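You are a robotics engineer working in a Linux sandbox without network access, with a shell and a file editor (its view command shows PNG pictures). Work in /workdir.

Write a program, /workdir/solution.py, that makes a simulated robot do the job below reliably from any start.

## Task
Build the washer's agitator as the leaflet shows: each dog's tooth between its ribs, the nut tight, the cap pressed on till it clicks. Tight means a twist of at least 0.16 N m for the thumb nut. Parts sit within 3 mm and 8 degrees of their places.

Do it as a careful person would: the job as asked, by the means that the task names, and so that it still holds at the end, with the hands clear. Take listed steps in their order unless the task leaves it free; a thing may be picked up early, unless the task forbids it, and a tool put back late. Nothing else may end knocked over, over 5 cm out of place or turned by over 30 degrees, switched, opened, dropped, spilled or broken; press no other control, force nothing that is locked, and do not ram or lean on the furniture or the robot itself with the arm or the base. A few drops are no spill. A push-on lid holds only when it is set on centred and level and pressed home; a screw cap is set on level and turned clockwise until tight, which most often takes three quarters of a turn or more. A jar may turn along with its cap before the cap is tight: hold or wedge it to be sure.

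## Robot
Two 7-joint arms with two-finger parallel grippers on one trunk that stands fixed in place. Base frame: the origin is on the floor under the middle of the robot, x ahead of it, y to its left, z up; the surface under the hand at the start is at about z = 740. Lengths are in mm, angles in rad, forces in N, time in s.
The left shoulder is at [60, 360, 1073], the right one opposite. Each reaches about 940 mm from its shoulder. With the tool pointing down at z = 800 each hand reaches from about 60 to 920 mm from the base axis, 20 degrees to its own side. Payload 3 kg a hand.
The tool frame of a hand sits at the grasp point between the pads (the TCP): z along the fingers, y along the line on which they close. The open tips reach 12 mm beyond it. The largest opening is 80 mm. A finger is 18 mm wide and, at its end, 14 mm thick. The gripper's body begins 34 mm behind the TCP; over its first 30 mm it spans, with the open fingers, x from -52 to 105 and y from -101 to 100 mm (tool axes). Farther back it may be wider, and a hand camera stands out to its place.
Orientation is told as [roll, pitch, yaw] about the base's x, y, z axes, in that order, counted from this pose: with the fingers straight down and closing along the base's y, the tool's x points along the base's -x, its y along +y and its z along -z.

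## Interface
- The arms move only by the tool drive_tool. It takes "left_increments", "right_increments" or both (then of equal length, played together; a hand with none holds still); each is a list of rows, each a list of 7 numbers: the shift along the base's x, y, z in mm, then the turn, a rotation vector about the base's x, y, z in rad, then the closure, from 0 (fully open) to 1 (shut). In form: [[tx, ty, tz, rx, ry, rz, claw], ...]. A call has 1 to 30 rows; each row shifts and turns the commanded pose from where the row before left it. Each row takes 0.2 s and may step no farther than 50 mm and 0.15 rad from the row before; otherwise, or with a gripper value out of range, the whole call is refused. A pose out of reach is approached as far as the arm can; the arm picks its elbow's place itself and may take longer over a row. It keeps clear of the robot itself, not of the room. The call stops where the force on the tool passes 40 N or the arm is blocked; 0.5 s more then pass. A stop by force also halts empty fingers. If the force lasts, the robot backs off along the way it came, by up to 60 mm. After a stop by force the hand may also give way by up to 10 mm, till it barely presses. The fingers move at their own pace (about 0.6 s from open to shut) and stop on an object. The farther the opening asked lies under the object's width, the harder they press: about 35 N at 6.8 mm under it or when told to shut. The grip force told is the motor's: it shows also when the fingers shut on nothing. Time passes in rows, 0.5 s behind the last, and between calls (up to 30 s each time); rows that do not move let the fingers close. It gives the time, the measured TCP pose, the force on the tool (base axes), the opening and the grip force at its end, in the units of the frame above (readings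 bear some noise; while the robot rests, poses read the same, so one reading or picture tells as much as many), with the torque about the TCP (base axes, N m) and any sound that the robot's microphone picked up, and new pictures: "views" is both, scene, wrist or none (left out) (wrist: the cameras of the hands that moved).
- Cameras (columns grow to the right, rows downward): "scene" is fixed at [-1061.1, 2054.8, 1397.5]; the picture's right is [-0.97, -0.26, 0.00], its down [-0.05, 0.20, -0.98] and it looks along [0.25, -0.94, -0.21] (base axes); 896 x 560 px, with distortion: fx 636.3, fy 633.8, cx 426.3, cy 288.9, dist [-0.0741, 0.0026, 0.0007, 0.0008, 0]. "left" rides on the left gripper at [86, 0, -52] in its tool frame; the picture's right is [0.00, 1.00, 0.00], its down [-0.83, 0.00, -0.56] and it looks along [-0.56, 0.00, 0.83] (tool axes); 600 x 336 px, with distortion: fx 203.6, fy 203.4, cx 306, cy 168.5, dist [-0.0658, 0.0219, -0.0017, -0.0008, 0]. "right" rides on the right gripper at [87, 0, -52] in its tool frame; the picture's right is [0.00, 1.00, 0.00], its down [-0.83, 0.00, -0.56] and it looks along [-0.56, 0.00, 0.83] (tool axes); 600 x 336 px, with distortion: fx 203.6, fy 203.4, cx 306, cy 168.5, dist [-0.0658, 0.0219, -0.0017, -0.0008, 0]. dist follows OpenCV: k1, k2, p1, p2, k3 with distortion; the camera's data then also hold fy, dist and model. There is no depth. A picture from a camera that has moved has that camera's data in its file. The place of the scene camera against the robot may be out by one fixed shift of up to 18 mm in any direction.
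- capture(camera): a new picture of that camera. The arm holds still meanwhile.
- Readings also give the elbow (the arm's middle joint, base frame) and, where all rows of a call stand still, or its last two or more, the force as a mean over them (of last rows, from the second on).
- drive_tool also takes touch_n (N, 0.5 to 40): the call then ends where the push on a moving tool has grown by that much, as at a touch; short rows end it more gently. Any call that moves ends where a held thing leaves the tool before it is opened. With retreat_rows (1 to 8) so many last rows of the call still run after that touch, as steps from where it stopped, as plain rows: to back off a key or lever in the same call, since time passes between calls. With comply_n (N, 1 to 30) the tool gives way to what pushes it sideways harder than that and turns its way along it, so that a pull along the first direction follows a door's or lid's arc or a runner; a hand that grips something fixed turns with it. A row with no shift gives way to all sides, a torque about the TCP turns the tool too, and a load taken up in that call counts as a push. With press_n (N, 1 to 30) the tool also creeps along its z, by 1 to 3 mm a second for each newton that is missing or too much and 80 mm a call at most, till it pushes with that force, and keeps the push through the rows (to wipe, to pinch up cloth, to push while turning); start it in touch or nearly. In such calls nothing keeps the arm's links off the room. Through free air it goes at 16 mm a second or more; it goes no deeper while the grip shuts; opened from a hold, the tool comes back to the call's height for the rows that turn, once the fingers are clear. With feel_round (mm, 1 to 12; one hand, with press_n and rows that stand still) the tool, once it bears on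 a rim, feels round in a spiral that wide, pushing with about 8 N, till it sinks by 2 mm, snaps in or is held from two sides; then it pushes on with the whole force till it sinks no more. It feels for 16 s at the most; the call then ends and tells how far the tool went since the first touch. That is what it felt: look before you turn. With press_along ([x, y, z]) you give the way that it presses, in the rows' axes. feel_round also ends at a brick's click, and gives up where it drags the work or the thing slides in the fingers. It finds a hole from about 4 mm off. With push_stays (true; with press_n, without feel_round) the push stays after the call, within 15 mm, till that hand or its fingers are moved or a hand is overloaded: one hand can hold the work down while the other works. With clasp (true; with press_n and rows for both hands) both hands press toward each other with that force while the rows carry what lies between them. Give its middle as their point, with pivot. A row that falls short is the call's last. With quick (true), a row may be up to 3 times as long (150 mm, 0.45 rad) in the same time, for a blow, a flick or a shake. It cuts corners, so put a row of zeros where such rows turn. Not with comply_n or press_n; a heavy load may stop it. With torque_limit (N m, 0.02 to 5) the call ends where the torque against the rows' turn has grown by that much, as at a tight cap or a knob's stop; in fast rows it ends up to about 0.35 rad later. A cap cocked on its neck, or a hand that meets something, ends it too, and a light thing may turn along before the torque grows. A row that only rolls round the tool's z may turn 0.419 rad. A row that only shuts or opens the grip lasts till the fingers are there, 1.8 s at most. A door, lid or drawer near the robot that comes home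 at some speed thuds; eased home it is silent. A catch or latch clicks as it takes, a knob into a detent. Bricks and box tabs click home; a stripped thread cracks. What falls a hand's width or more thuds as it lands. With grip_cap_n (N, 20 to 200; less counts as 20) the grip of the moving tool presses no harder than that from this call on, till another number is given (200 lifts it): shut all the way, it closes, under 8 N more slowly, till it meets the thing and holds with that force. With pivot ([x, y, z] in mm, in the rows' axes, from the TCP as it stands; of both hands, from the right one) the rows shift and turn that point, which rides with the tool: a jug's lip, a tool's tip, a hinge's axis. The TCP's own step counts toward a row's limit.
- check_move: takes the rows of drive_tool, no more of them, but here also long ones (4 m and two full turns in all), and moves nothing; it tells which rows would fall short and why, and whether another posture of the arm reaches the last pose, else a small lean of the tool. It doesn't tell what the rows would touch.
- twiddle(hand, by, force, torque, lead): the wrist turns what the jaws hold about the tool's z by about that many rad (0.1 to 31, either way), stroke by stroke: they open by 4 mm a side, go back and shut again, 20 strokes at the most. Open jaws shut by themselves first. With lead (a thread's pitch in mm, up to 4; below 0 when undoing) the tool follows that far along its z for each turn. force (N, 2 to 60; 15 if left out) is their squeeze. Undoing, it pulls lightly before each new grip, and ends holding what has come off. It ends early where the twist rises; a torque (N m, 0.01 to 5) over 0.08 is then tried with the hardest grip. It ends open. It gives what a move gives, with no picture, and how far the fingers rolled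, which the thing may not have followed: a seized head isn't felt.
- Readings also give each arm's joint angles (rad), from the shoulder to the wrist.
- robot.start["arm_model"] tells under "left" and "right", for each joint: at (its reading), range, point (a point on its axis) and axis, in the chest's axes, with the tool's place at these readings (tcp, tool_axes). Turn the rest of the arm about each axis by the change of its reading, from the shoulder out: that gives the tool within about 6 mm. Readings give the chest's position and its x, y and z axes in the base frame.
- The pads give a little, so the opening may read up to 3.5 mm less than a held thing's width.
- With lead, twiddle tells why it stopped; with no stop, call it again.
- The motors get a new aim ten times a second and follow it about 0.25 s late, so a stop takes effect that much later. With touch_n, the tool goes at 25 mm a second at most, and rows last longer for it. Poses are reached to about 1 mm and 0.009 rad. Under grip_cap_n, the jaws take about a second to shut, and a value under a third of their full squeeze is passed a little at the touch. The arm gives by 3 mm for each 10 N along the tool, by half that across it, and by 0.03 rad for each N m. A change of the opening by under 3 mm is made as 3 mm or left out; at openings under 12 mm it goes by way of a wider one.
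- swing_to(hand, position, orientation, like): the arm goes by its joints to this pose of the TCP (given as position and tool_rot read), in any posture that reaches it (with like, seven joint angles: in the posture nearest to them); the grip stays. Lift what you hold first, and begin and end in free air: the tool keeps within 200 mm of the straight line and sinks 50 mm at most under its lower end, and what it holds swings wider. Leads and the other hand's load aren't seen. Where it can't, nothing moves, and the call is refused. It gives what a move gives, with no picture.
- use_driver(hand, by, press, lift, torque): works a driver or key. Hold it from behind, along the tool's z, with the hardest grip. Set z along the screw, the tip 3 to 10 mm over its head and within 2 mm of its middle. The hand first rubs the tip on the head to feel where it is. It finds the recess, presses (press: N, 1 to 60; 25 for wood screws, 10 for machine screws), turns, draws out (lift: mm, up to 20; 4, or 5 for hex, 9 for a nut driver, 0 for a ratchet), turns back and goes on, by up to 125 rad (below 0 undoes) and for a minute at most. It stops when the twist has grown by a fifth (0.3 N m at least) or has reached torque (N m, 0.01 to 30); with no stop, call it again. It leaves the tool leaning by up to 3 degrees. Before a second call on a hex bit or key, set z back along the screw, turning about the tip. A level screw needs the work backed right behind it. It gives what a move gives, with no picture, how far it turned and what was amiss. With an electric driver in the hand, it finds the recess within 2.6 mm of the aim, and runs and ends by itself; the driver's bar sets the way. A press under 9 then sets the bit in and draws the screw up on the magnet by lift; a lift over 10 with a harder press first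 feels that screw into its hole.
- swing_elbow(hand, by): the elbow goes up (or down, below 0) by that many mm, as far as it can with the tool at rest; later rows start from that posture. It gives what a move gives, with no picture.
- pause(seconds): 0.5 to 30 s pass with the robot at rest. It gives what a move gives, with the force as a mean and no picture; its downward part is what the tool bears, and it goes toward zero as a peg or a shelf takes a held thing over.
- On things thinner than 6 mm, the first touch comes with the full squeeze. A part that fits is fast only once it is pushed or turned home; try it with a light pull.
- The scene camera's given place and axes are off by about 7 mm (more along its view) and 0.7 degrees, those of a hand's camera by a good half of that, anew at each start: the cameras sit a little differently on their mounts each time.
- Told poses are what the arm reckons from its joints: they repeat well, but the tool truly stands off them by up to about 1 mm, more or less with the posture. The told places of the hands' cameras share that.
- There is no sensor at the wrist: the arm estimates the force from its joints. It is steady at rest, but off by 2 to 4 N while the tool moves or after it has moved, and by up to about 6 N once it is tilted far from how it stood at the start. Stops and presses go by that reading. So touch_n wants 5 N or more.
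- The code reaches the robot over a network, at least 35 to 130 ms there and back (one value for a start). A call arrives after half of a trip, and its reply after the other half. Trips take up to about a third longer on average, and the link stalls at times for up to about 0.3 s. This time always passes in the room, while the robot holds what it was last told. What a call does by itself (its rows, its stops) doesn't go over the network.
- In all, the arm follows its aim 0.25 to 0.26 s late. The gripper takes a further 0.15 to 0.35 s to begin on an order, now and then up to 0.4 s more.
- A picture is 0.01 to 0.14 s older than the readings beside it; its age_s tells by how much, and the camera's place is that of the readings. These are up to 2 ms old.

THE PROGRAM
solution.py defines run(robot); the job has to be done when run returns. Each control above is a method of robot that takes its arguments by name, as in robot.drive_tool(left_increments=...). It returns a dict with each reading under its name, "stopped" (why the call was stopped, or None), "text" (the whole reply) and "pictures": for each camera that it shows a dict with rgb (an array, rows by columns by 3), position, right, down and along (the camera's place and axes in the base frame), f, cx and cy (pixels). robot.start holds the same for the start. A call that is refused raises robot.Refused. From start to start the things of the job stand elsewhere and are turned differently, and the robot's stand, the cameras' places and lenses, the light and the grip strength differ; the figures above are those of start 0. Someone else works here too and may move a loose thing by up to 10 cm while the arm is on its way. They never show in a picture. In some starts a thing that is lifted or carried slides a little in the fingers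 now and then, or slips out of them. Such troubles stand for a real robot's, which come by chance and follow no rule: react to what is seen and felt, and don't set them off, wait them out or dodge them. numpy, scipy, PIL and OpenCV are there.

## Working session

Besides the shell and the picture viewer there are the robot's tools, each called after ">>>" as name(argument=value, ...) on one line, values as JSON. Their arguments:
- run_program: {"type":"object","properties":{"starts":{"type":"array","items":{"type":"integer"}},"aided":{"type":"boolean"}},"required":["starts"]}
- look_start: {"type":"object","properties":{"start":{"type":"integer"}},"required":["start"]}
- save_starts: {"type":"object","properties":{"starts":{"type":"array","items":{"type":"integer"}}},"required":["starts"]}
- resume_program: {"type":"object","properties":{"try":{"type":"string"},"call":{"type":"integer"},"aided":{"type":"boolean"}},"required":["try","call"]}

Start 0 reads:
time_s: 0.0
left_position: [539.6, 339.2, 1110.3]
left_tool_rot: [0.0, 0.0, 0.002]
left_wrist_force: [0.0, 0.0, 0.0]
left_ft_torque: [0.0, 0.0, 0.0]
left_finger_gap: 80.0
left_grip_force: 0.1
left_joint angles: [0.014, -0.23, 0.028, 2.224, 0.007, 1.148, 0.038]
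left_elbow: [68.0, 358.0, 1399.0]
right_position: [607.9, -253.6, 1045.2]
right_tool_rot: [0.0, 0.0, 0.0]
right_wrist_force: [0.0, 0.0, 0.0]
right_ft_torque: [0.0, 0.0, 0.0]
right_finger_gap: 80.0
right_grip_force: 0.0
right_joint angles: [0.11, 0.056, 0.084, 2.068, -0.005, 1.018, 0.195]
right_elbow: [158.9, -342.0, 1384.1]
chest position: [-0.1, 0.0, 1073.0]
chest axes: [[1.0, 0.0004, 0.0], [-0.0004, 1.0, 0.0], [0.0, 0.0, 1.0]]
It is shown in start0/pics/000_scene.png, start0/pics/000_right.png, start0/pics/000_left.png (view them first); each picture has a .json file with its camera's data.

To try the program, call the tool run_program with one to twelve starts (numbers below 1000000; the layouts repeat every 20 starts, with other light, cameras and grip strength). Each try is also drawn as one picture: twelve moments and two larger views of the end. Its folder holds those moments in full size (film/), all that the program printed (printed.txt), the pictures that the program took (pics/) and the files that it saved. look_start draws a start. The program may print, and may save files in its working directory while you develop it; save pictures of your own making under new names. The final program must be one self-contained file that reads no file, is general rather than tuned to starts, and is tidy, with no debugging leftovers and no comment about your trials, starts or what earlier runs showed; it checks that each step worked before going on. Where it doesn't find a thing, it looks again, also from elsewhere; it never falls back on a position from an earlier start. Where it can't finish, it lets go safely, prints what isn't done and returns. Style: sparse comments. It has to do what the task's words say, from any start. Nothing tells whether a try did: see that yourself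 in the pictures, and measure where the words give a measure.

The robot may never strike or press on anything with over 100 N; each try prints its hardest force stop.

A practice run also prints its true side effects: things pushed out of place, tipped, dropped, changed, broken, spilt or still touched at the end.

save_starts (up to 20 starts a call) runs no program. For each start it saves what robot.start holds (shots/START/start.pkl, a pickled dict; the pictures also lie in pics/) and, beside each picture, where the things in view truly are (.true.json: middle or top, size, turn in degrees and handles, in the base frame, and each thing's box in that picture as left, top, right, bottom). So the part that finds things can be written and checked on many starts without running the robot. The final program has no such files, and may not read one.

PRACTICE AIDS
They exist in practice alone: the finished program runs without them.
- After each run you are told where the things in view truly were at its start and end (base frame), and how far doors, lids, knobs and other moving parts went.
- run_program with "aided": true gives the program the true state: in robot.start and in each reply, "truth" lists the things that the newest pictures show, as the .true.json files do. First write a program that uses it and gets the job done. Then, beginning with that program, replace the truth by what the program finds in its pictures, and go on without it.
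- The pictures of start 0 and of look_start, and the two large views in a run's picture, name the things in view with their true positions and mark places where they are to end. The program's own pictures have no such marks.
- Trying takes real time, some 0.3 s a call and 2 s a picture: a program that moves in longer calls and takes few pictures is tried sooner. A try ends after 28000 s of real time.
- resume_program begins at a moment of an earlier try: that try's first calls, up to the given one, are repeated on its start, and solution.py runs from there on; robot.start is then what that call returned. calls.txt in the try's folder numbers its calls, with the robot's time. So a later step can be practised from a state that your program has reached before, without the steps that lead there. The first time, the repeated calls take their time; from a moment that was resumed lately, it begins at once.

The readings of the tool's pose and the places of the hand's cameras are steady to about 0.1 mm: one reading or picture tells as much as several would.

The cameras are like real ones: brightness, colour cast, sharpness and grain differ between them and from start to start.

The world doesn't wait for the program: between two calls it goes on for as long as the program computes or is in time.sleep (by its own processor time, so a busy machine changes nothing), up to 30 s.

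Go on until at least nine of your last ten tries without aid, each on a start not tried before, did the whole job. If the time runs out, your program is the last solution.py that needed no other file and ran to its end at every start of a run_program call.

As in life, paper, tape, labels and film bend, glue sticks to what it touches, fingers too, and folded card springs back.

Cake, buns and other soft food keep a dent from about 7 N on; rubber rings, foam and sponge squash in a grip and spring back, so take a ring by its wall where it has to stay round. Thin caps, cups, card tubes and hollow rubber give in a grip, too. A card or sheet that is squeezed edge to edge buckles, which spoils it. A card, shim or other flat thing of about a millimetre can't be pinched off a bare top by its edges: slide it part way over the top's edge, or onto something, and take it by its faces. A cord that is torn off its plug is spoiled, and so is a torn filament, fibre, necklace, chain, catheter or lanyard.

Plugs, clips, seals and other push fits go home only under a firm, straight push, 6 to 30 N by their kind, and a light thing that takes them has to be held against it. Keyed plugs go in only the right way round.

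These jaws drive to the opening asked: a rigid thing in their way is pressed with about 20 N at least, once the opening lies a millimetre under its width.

```bash
cd /workdir; ls -laR . | head -50; cat start0/pics/*.json; nproc; free -g; python3 -c "import cv2, scipy, numpy; print(cv2.__version__, scipy.__version__, numpy.__version__)"
```

```text
.:
total 16
drwxr-xr-x  4 agent agent 4096 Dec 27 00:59 .
drwxr-xr-x 22 root  root  4096 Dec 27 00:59 ..
drwxr-xr-x  2 agent agent 4096 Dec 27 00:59 pics
drwxr-xr-x  3 agent agent 4096 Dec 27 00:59 start0

./pics:
total 8
drwxr-xr-x 2 agent agent 4096 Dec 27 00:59 .
drwxr-xr-x 4 agent agent 4096 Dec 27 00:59 ..

./start0:
total 12
drwxr-xr-x 3 agent agent 4096 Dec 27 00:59 .
drwxr-xr-x 4 agent agent 4096 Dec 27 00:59 ..
drwxr-xr-x 2 agent agent 4096 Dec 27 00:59 pics

./start0/pics:
total 1208
drwxr-xr-x 2 agent agent   4096 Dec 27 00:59 .
drwxr-xr-x 3 agent agent   4096 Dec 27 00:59 ..
-rw-r--r-- 1 agent agent    273 Jan  1  1970 000_left.json
-rw-r--r-- 1 agent agent 310194 Jan  1  1970 000_left.png
-rw-r--r-- 1 agent agent    275 Jan  1  1970 000_right.json
-rw-r--r-- 1 agent agent 286074 Jan  1  1970 000_right.png
-rw-r--r-- 1 agent agent    277 Jan  1  1970 000_scene.json
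-rw-r--r-- 1 agent agent 617085 Jan  1  1970 000_scene.png
{"position": [453.4, 340.0, 1162.5], "right": [-0.0014, 1.0, 0.0005], "down": [0.8269, 0.0008, 0.5623], "along": [0.5623, 0.0012, -0.8269], "f": 203.6, "cx": 306.0, "cy": 168.5, "fy": 203.4, "dist": [-0.0658, 0.0219, -0.0017, -0.0008, 0], "model": "radial", "age_s": 0.029}{"position": [521.3, -253.7, 1097.5], "right": [-0.0001, 1.0, 0.0002], "down": [0.8272, -0.0001, 0.5618], "along": [0.5618, 0.0002, -0.8272], "f": 203.6, "cx": 306.0, "cy": 168.5, "fy": 203.4, "dist": [-0.0658, 0.0219, -0.0017, -0.0008, 0], "model": "radial", "age_s": 0.047}{"position": [-1061.1, 2054.8, 1397.5], "right": [-0.9655, -0.2605, 0.0], "down": [-0.0547, 0.2027, -0.9777], "along": [0.2547, -0.944, -0.2099], "f": 636.3, "cx": 426.3, "cy": 288.9, "fy": 633.8, "dist": [-0.0741, 0.0026, 0.0007, 0.0008, 0], "model": "radial", "age_s": 0.043}2
               total        used        free      shared  buff/cache   available
Mem:               3           0           3           0           0           3
Swap:              0           0           0
4.12.0 1.16.1 2.3.5
```

View /workdir/start0/pics/000_scene.png

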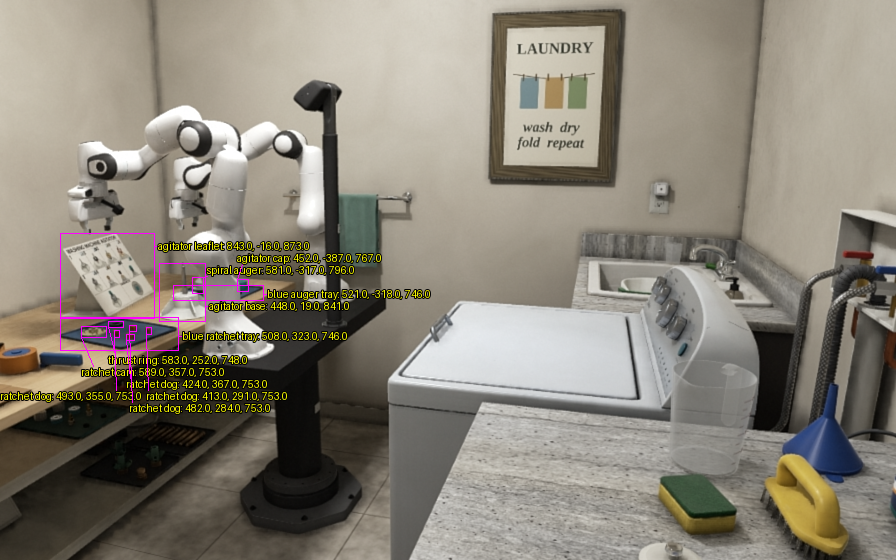

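View /workdir/start0/pics/000_right.png

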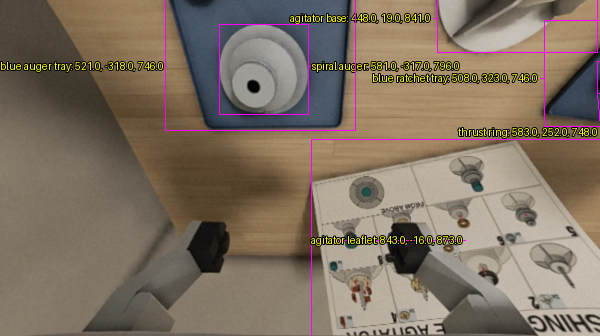

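View /workdir/start0/pics/000_left.png

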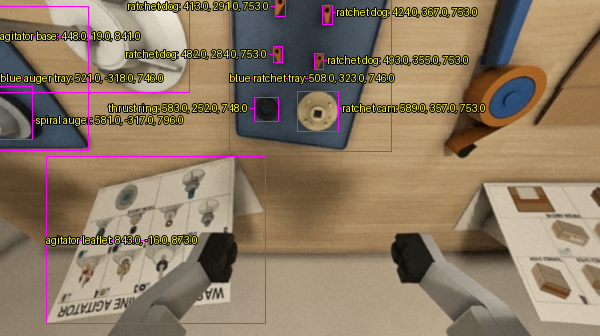

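>>> save_starts(starts=[0,1,2,3,4,5,6,7,8,9,10,11,12,13,14,15,16,17,18,19])

```text
shots/0: start.pkl, pics/000_scene.true.json, pics/000_right.true.json, pics/000_left.true.json
shots/1: start.pkl, pics/000_scene.true.json, pics/000_right.true.json, pics/000_left.true.json
shots/2: start.pkl, pics/000_scene.true.json, pics/000_right.true.json, pics/000_left.true.json
shots/3: start.pkl, pics/000_scene.true.json, pics/000_right.true.json, pics/000_left.true.json
shots/4: start.pkl, pics/000_scene.true.json, pics/000_right.true.json, pics/000_left.true.json
shots/5: start.pkl, pics/000_scene.true.json, pics/000_right.true.json, pics/000_left.true.json
shots/6: start.pkl, pics/000_scene.true.json, pics/000_right.true.json, pics/000_left.true.json
shots/7: start.pkl, pics/000_scene.true.json, pics/000_right.true.json, pics/000_left.true.json
shots/8: start.pkl, pics/000_scene.true.json, pics/000_right.true.json, pics/000_left.true.json
shots/9: start.pkl, pics/000_scene.true.json, pics/000_right.true.json, pics/000_left.true.json
shots/10: start.pkl, pics/000_scene.true.json, pics/000_right.true.json, pics/000_left.true.json
shots/11: start.pkl, pics/000_scene.true.json, pics/000_right.true.json, pics/000_left.true.json
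shots/12: start.pkl, pics/000_scene.true.json, pics/000_right.true.json, pics/000_left.true.json
shots/13: start.pkl, pics/000_scene.true.json, pics/000_right.true.json, pics/000_left.true.json
shots/14: start.pkl, pics/000_scene.true.json, pics/000_right.true.json, pics/000_left.true.json
shots/15: start.pkl, pics/000_scene.true.json, pics/000_right.true.json, pics/000_left.true.json
shots/16: start.pkl, pics/000_scene.true.json, pics/000_right.true.json, pics/000_left.true.json
shots/17: start.pkl, pics/000_scene.true.json, pics/000_right.true.json, pics/000_left.true.json
shots/18: start.pkl, pics/000_scene.true.json, pics/000_right.true.json, pics/000_left.true.json
shots/19: start.pkl, pics/000_scene.true.json, pics/000_right.true.json, pics/000_left.true.json
```

>>> look_start(start=1)

```text
time_s: 0.0
left_position: [530.8, 189.0, 1108.3]
left_tool_rot: [0.0, 0.0, 0.0]
left_wrist_force: [0.0, 0.0, 0.0]
left_ft_torque: [0.0, 0.0, 0.0]
left_finger_gap: 79.9
left_grip_force: 0.0
left_joint angles: [0.258, -0.166, 0.086, 2.161, 0.016, 1.147, 0.337]
left_elbow: [86.0, 346.0, 1398.0]
right_position: [542.9, -219.1, 1045.7]
right_tool_rot: [0.0, 0.0, 0.0]
right_wrist_force: [0.0, 0.0, 0.0]
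right_ft_torque: [0.0, 0.0, 0.0]
right_finger_gap: 79.9
right_grip_force: 0.1
right_joint angles: [0.187, -0.105, 0.096, 2.26, 0.012, 0.986, 0.274]
right_elbow: [107.0, -342.9, 1396.0]
chest position: [-0.1, -0.1, 1073.0]
chest axes: [[1.0, 0.0004, 0.0], [-0.0004, 1.0, 0.0], [0.0, 0.0, 1.0]]
pictures: runs/002_start1/pics/000_scene.png, runs/002_start1/pics/000_right.png, runs/002_start1/pics/000_left.png
```

```bash
cd /workdir; ls -R shots/0 runs; cat shots/0/pics/*.true.json; python3 -c "
import pickle
d=pickle.load(open('shots/0/start.pkl','rb'))
for k,v in d.items():
    if k!='pictures': print(k, v)
print({k:list(v.keys()) for k,v in d['pictures'].items()})
"
```

```text
runs:
002_start1

runs/002_start1:
pics

runs/002_start1/pics:
000_left.json
000_left.png
000_right.json
000_right.png
000_scene.json
000_scene.png

shots/0:
pics
start.pkl

shots/0/pics:
000_left.json
000_left.png
000_left.true.json
000_right.json
000_right.png
000_right.true.json
000_scene.json
000_scene.png
000_scene.true.json
{"time_s": 0.0, "things": [{"name": "agitator base", "centre": [448.0, 19.0, 841.0], "size": [200.0, 200.0, 203.0], "yaw": 100.0, "tilt": 0, "foot_top_z": [740.0, 943.0], "box": [-24, -15, 189, 92]}, {"name": "thrust ring", "centre": [583.0, 252.0, 748.0], "size": [48.0, 48.0, 9.0], "yaw": -98.0, "tilt": 0, "foot_top_z": [744.0, 753.0], "box": [254, 97, 278, 121]}, {"name": "ratchet cam", "centre": [589.0, 357.0, 753.0], "size": [82.0, 82.0, 18.0], "yaw": -98.0, "tilt": 0, "foot_top_z": [744.0, 762.0], "handles": [[589.0, 357.0, 756.0]], "box": [297, 91, 338, 131]}, {"name": "ratchet dog", "centre": [424.0, 367.0, 753.0], "size": [13.0, 25.0, 18.0], "yaw": -88.0, "tilt": 0, "foot_top_z": [744.0, 762.0], "box": [322, 5, 332, 24]}, {"name": "ratchet dog", "centre": [413.0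, 291.0, 753.0], "size": [13.0, 25.0, 18.0], "yaw": -113.0, "tilt": 0, "foot_top_z": [744.0, 762.0], "box": [275, -4, 285, 16]}, {"name": "ratchet dog", "centre": [493.0, 355.0, 753.0], "size": [13.0, 25.0, 18.0], "yaw": -106.0, "tilt": 0, "foot_top_z": [744.0, 762.0], "box": [314, 53, 323, 69]}, {"name": "ratchet dog", "centre": [482.0, 284.0, 753.0], "size": [13.0, 25.0, 18.0], "yaw": -78.0, "tilt": 0, "foot_top_z": [744.0, 762.0], "box": [273, 46, 282, 62]}, {"name": "spiral auger", "centre": [581.0, -317.0, 796.0], "size": [128.0, 128.0, 105.0], "yaw": -89.0, "tilt": 0, "foot_top_z": [744.0, 849.0], "handles": [[581.0, -317.0, 827.0]], "box": [-11, 86, 32, 139]}, {"name": "agitator cap", "centre": [452.0, -387.0, 767.0], "size": [57.0, 57.0, 46.0], "yaw": -89.0, "tilt": 0, "foot_top_z": [744.0, 790.0]}, {"name": "blue auger tray", "centre": [521.0, -318.0, 746.0], "size": [250.0, 310.0, 12.0], "yaw": -89.0, "tilt": 0, "foot_top_z": [740.0, 752.0], "box": [-21, 6, 88, 150]}, {"name": "blue ratchet tray", "centre": [508.0, 323.0, 746.0], "size": [250.0, 310.0, 12.0], "yaw": -98.0, "tilt": 0, "foot_top_z": [740.0, 752.0], "box": [229, -3, 391, 151]}, {"name": "agitator leaflet", "centre": [843.0, -16.0, 873.0], "size": [420.0, 193.0, 265.0], "yaw": -75.0, "tilt": 0, "foot_top_z": [740.0, 1005.0], "box": [46, 156, 265, 323]}]}{"time_s": 0.0, "things": [{"name": "agitator base", "centre": [448.0, 19.0, 841.0], "size": [200.0, 200.0, 203.0], "yaw": 100.0, "tilt": 0, "foot_top_z": [740.0, 943.0], "box": [437, -9, 597, 52]}, {"name": "thrust ring", "centre": [583.0, 252.0, 748.0], "size": [48.0, 48.0, 9.0], "yaw": -98.0, "tilt": 0, "foot_top_z": [744.0, 753.0], "box": [597, 61, 623, 93]}, {"name": "ratchet cam", "centre": [589.0, 357.0, 753.0], "size": [82.0, 82.0, 18.0], "yaw":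 -98.0, "tilt": 0, "foot_top_z": [744.0, 762.0], "handles": [[589.0, 357.0, 756.0]]}, {"name": "ratchet dog", "centre": [424.0, 367.0, 753.0], "size": [13.0, 25.0, 18.0], "yaw": -88.0, "tilt": 0, "foot_top_z": [744.0, 762.0]}, {"name": "ratchet dog", "centre": [413.0, 291.0, 753.0], "size": [13.0, 25.0, 18.0], "yaw": -113.0, "tilt": 0, "foot_top_z": [744.0, 762.0]}, {"name": "ratchet dog", "centre": [493.0, 355.0, 753.0], "size": [13.0, 25.0, 18.0], "yaw": -106.0, "tilt": 0, "foot_top_z": [744.0, 762.0]}, {"name": "ratchet dog", "centre": [482.0, 284.0, 753.0], "size": [13.0, 25.0, 18.0], "yaw": -78.0, "tilt": 0, "foot_top_z": [744.0, 762.0]}, {"name": "spiral auger", "centre": [581.0, -317.0, 796.0], "size": [128.0, 128.0, 105.0], "yaw": -89.0, "tilt": 0, "foot_top_z": [744.0, 849.0], "handles": [[581.0, -317.0, 827.0]], "box": [219, 24, 308, 114]}, {"name": "agitator cap", "centre": [452.0, -387.0, 767.0], "size": [57.0, 57.0, 46.0], "yaw": -89.0, "tilt": 0, "foot_top_z": [744.0, 790.0]}, {"name": "blue auger tray", "centre": [521.0, -318.0, 746.0], "size": [250.0, 310.0, 12.0], "yaw": -89.0, "tilt": 0, "foot_top_z": [740.0, 752.0], "box": [165, -3, 355, 130]}, {"name": "blue ratchet tray", "centre": [508.0, 323.0, 746.0], "size": [250.0, 310.0, 12.0], "yaw": -98.0, "tilt": 0, "foot_top_z": [740.0, 752.0], "box": [544, 20, 628, 126]}, {"name": "agitator leaflet", "centre": [843.0, -16.0, 873.0], "size": [420.0, 193.0, 265.0], "yaw": -75.0, "tilt": 0, "foot_top_z": [740.0, 1005.0], "box": [311, 139, 631, 346]}]}{"time_s": 0.0, "things": [{"name": "agitator base", "centre": [448.0, 19.0, 841.0], "size": [200.0, 200.0, 203.0], "yaw": 100.0, "tilt": 0, "foot_top_z": [740.0, 943.0], "box": [159, 263, 205, 321]}, {"name": "thrust ring", "centre": [583.0, 252.0, 748.0], "size":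 [48.0, 48.0, 9.0], "yaw": -98.0, "tilt": 0, "foot_top_z": [744.0, 753.0], "box": [108, 321, 123, 327]}, {"name": "ratchet cam", "centre": [589.0, 357.0, 753.0], "size": [82.0, 82.0, 18.0], "yaw": -98.0, "tilt": 0, "foot_top_z": [744.0, 762.0], "handles": [[589.0, 357.0, 756.0]], "box": [81, 326, 106, 337]}, {"name": "ratchet dog", "centre": [424.0, 367.0, 753.0], "size": [13.0, 25.0, 18.0], "yaw": -88.0, "tilt": 0, "foot_top_z": [744.0, 762.0], "box": [126, 334, 134, 340]}, {"name": "ratchet dog", "centre": [413.0, 291.0, 753.0], "size": [13.0, 25.0, 18.0], "yaw": -113.0, "tilt": 0, "foot_top_z": [744.0, 762.0], "box": [146, 327, 151, 334]}, {"name": "ratchet dog", "centre": [493.0, 355.0, 753.0], "size": [13.0, 25.0, 18.0], "yaw": -106.0, "tilt": 0, "foot_top_z": [744.0, 762.0], "box": [114, 330, 119, 337]}, {"name": "ratchet dog", "centre": [482.0, 284.0, 753.0], "size": [13.0, 25.0, 18.0], "yaw": -78.0, "tilt": 0, "foot_top_z": [744.0, 762.0], "box": [129, 325, 136, 331]}, {"name": "spiral auger", "centre": [581.0, -317.0, 796.0], "size": [128.0, 128.0, 105.0], "yaw": -89.0, "tilt": 0, "foot_top_z": [744.0, 849.0], "handles": [[581.0, -317.0, 827.0]], "box": [192, 277, 203, 293]}, {"name": "agitator cap", "centre": [452.0, -387.0, 767.0], "size": [57.0, 57.0, 46.0], "yaw": -89.0, "tilt": 0, "foot_top_z": [744.0, 790.0], "box": [237, 279, 248, 291]}, {"name": "blue auger tray", "centre": [521.0, -318.0, 746.0], "size": [250.0, 310.0, 12.0], "yaw": -89.0, "tilt": 0, "foot_top_z": [740.0, 752.0], "box": [173, 285, 263, 300]}, {"name": "blue ratchet tray", "centre": [508.0, 323.0, 746.0], "size": [250.0, 310.0, 12.0], "yaw": -98.0, "tilt": 0, "foot_top_z": [740.0, 752.0], "box": [60, 317, 178, 350]}, {"name": "agitator leaflet", "centre": [843.0, -16.0, 873.0], "size": [420.0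, 193.0, 265.0], "yaw": -75.0, "tilt": 0, "foot_top_z": [740.0, 1005.0], "box": [60, 233, 154, 318]}]}stopped None
text time_s: 0.0
left_position: [539.6, 339.2, 1110.3]
left_tool_rot: [0.0, 0.0, 0.002]
left_wrist_force: [0.0, 0.0, 0.0]
left_ft_torque: [0.0, 0.0, 0.0]
left_finger_gap: 80.0
left_grip_force: 0.1
left_joint angles: [0.014, -0.23, 0.028, 2.224, 0.007, 1.148, 0.038]
left_elbow: [68.0, 358.0, 1399.0]
right_position: [607.9, -253.6, 1045.2]
right_tool_rot: [0.0, 0.0, 0.0]
right_wrist_force: [0.0, 0.0, 0.0]
right_ft_torque: [0.0, 0.0, 0.0]
right_finger_gap: 80.0
right_grip_force: 0.0
right_joint angles: [0.11, 0.056, 0.084, 2.068, -0.005, 1.018, 0.195]
right_elbow: [158.9, -342.0, 1384.1]
chest position: [-0.1, 0.0, 1073.0]
chest axes: [[1.0, 0.0004, 0.0], [-0.0004, 1.0, 0.0], [0.0, 0.0, 1.0]]
time_s 0.0
left_position [539.6, 339.2, 1110.3]
left_tool_rot [0.0, 0.0, 0.002]
left_wrist_force [0.0, 0.0, 0.0]
left_ft_torque [0.0, 0.0, 0.0]
left_finger_gap 80.0
left_grip_force 0.1
left_joint angles [0.014, -0.23, 0.028, 2.224, 0.007, 1.148, 0.038]
left_elbow [68.0, 358.0, 1399.0]
right_position [607.9, -253.6, 1045.2]
right_tool_rot [0.0, 0.0, 0.0]
right_wrist_force [0.0, 0.0, 0.0]
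right_ft_torque [0.0, 0.0, 0.0]
right_finger_gap 80.0
right_grip_force 0.0
right_joint angles [0.11, 0.056, 0.084, 2.068, -0.005, 1.018, 0.195]
right_elbow [158.9, -342.0, 1384.1]
chest position [-0.1, 0.0, 1073.0]
chest axes [[1.0, 0.0004, 0.0], [-0.0004, 1.0, 0.0], [0.0, 0.0, 1.0]]
arm_model {'left': {'at': [0.01326, -0.23038, 0.02845, 2.22372, 0.00681, 1.14825, 0.03875], 'range': [[-2.86234, 2.86234], [-1.72788, 1.72788], [-2.86234, 2.86234], [0.10472, 3.03687], [-2.86234, 2.86234], [-0.57596, 3.12414], [-3.64774, 2.07694]], 'point': [[60.0, 360.0, 0.0], [60.0, 360.0, 0.0], [-12.2, 361.0, 307.6], [68.1, 357.5, 326.5], [451.8, 342.4, 244.3], [451.8, 342.4, 244.3], [539.8, 339.0, 137.3]], 'axis': [[0.0, 0.0, -1.0], [0.0132, 0.9999, 0.0], [0.2284, -0.003, -0.9736], [0.0409, 0.9991, 0.0065], [-0.9114, 0.0347, 0.4101], [0.0382, 0.9993, 0.0003], [-0.0001, -0.0003, 1.0]], 'slides': [False, False, False, False, False, False, False], 'tcp': [539.8, 339.1, 37.3], 'tool_axes': [[-1.0, -0.0006, -0.0001], [-0.0006, 1.0, 0.0003], [0.0001, 0.0003, -1.0]]}, 'right': {'at': [0.10978, 0.05603, 0.08308, 2.06822, -0.00559, 1.01805, 0.19618], 'range': [[-2.86234, 2.86234], [-1.72788, 1.72788], [-2.86234, 2.86234], [0.10472, 3.03687], [-2.86234, 2.86234], [-0.57596, 3.12414], [-3.64774, 2.07694]], 'point': [[60.0, -360.0, 0.0], [60.0, -360.0, 0.0], [77.6, -358.1, 315.5], [158.4, -342.3, 310.9], [521.5, -270.7, 179.4], [521.5, -270.7, 179.4], [607.8, -253.6, 72.3]], 'axis': [[0.0, 0.0, 1.0], [-0.1096, 0.994, 0.0], [0.0556, 0.0061, 0.9984], [-0.1916, 0.9815, 0.0046], [0.8346, 0.1654, -0.5254], [-0.1945, 0.9809, -0.0001], [-0.0004, -0.0002, -1.0]], 'slides': [False, False, False, False, False, False, False], 'tcp': [607.8, -253.7, -27.7], 'tool_axes': [[-1.0, 0.0004, 0.0004], [0.0004, 1.0, -0.0002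], [-0.0004, -0.0002, -1.0]]}}
{'scene': ['position', 'right', 'down', 'along', 'f', 'cx', 'cy', 'fy', 'dist', 'model', 'age_s', 'rgb'], 'right': ['position', 'right', 'down', 'along', 'f', 'cx', 'cy', 'fy', 'dist', 'model', 'age_s', 'rgb'], 'left': ['position', 'right', 'down', 'along', 'f', 'cx', 'cy', 'fy', 'dist', 'model', 'age_s', 'rgb']}
```

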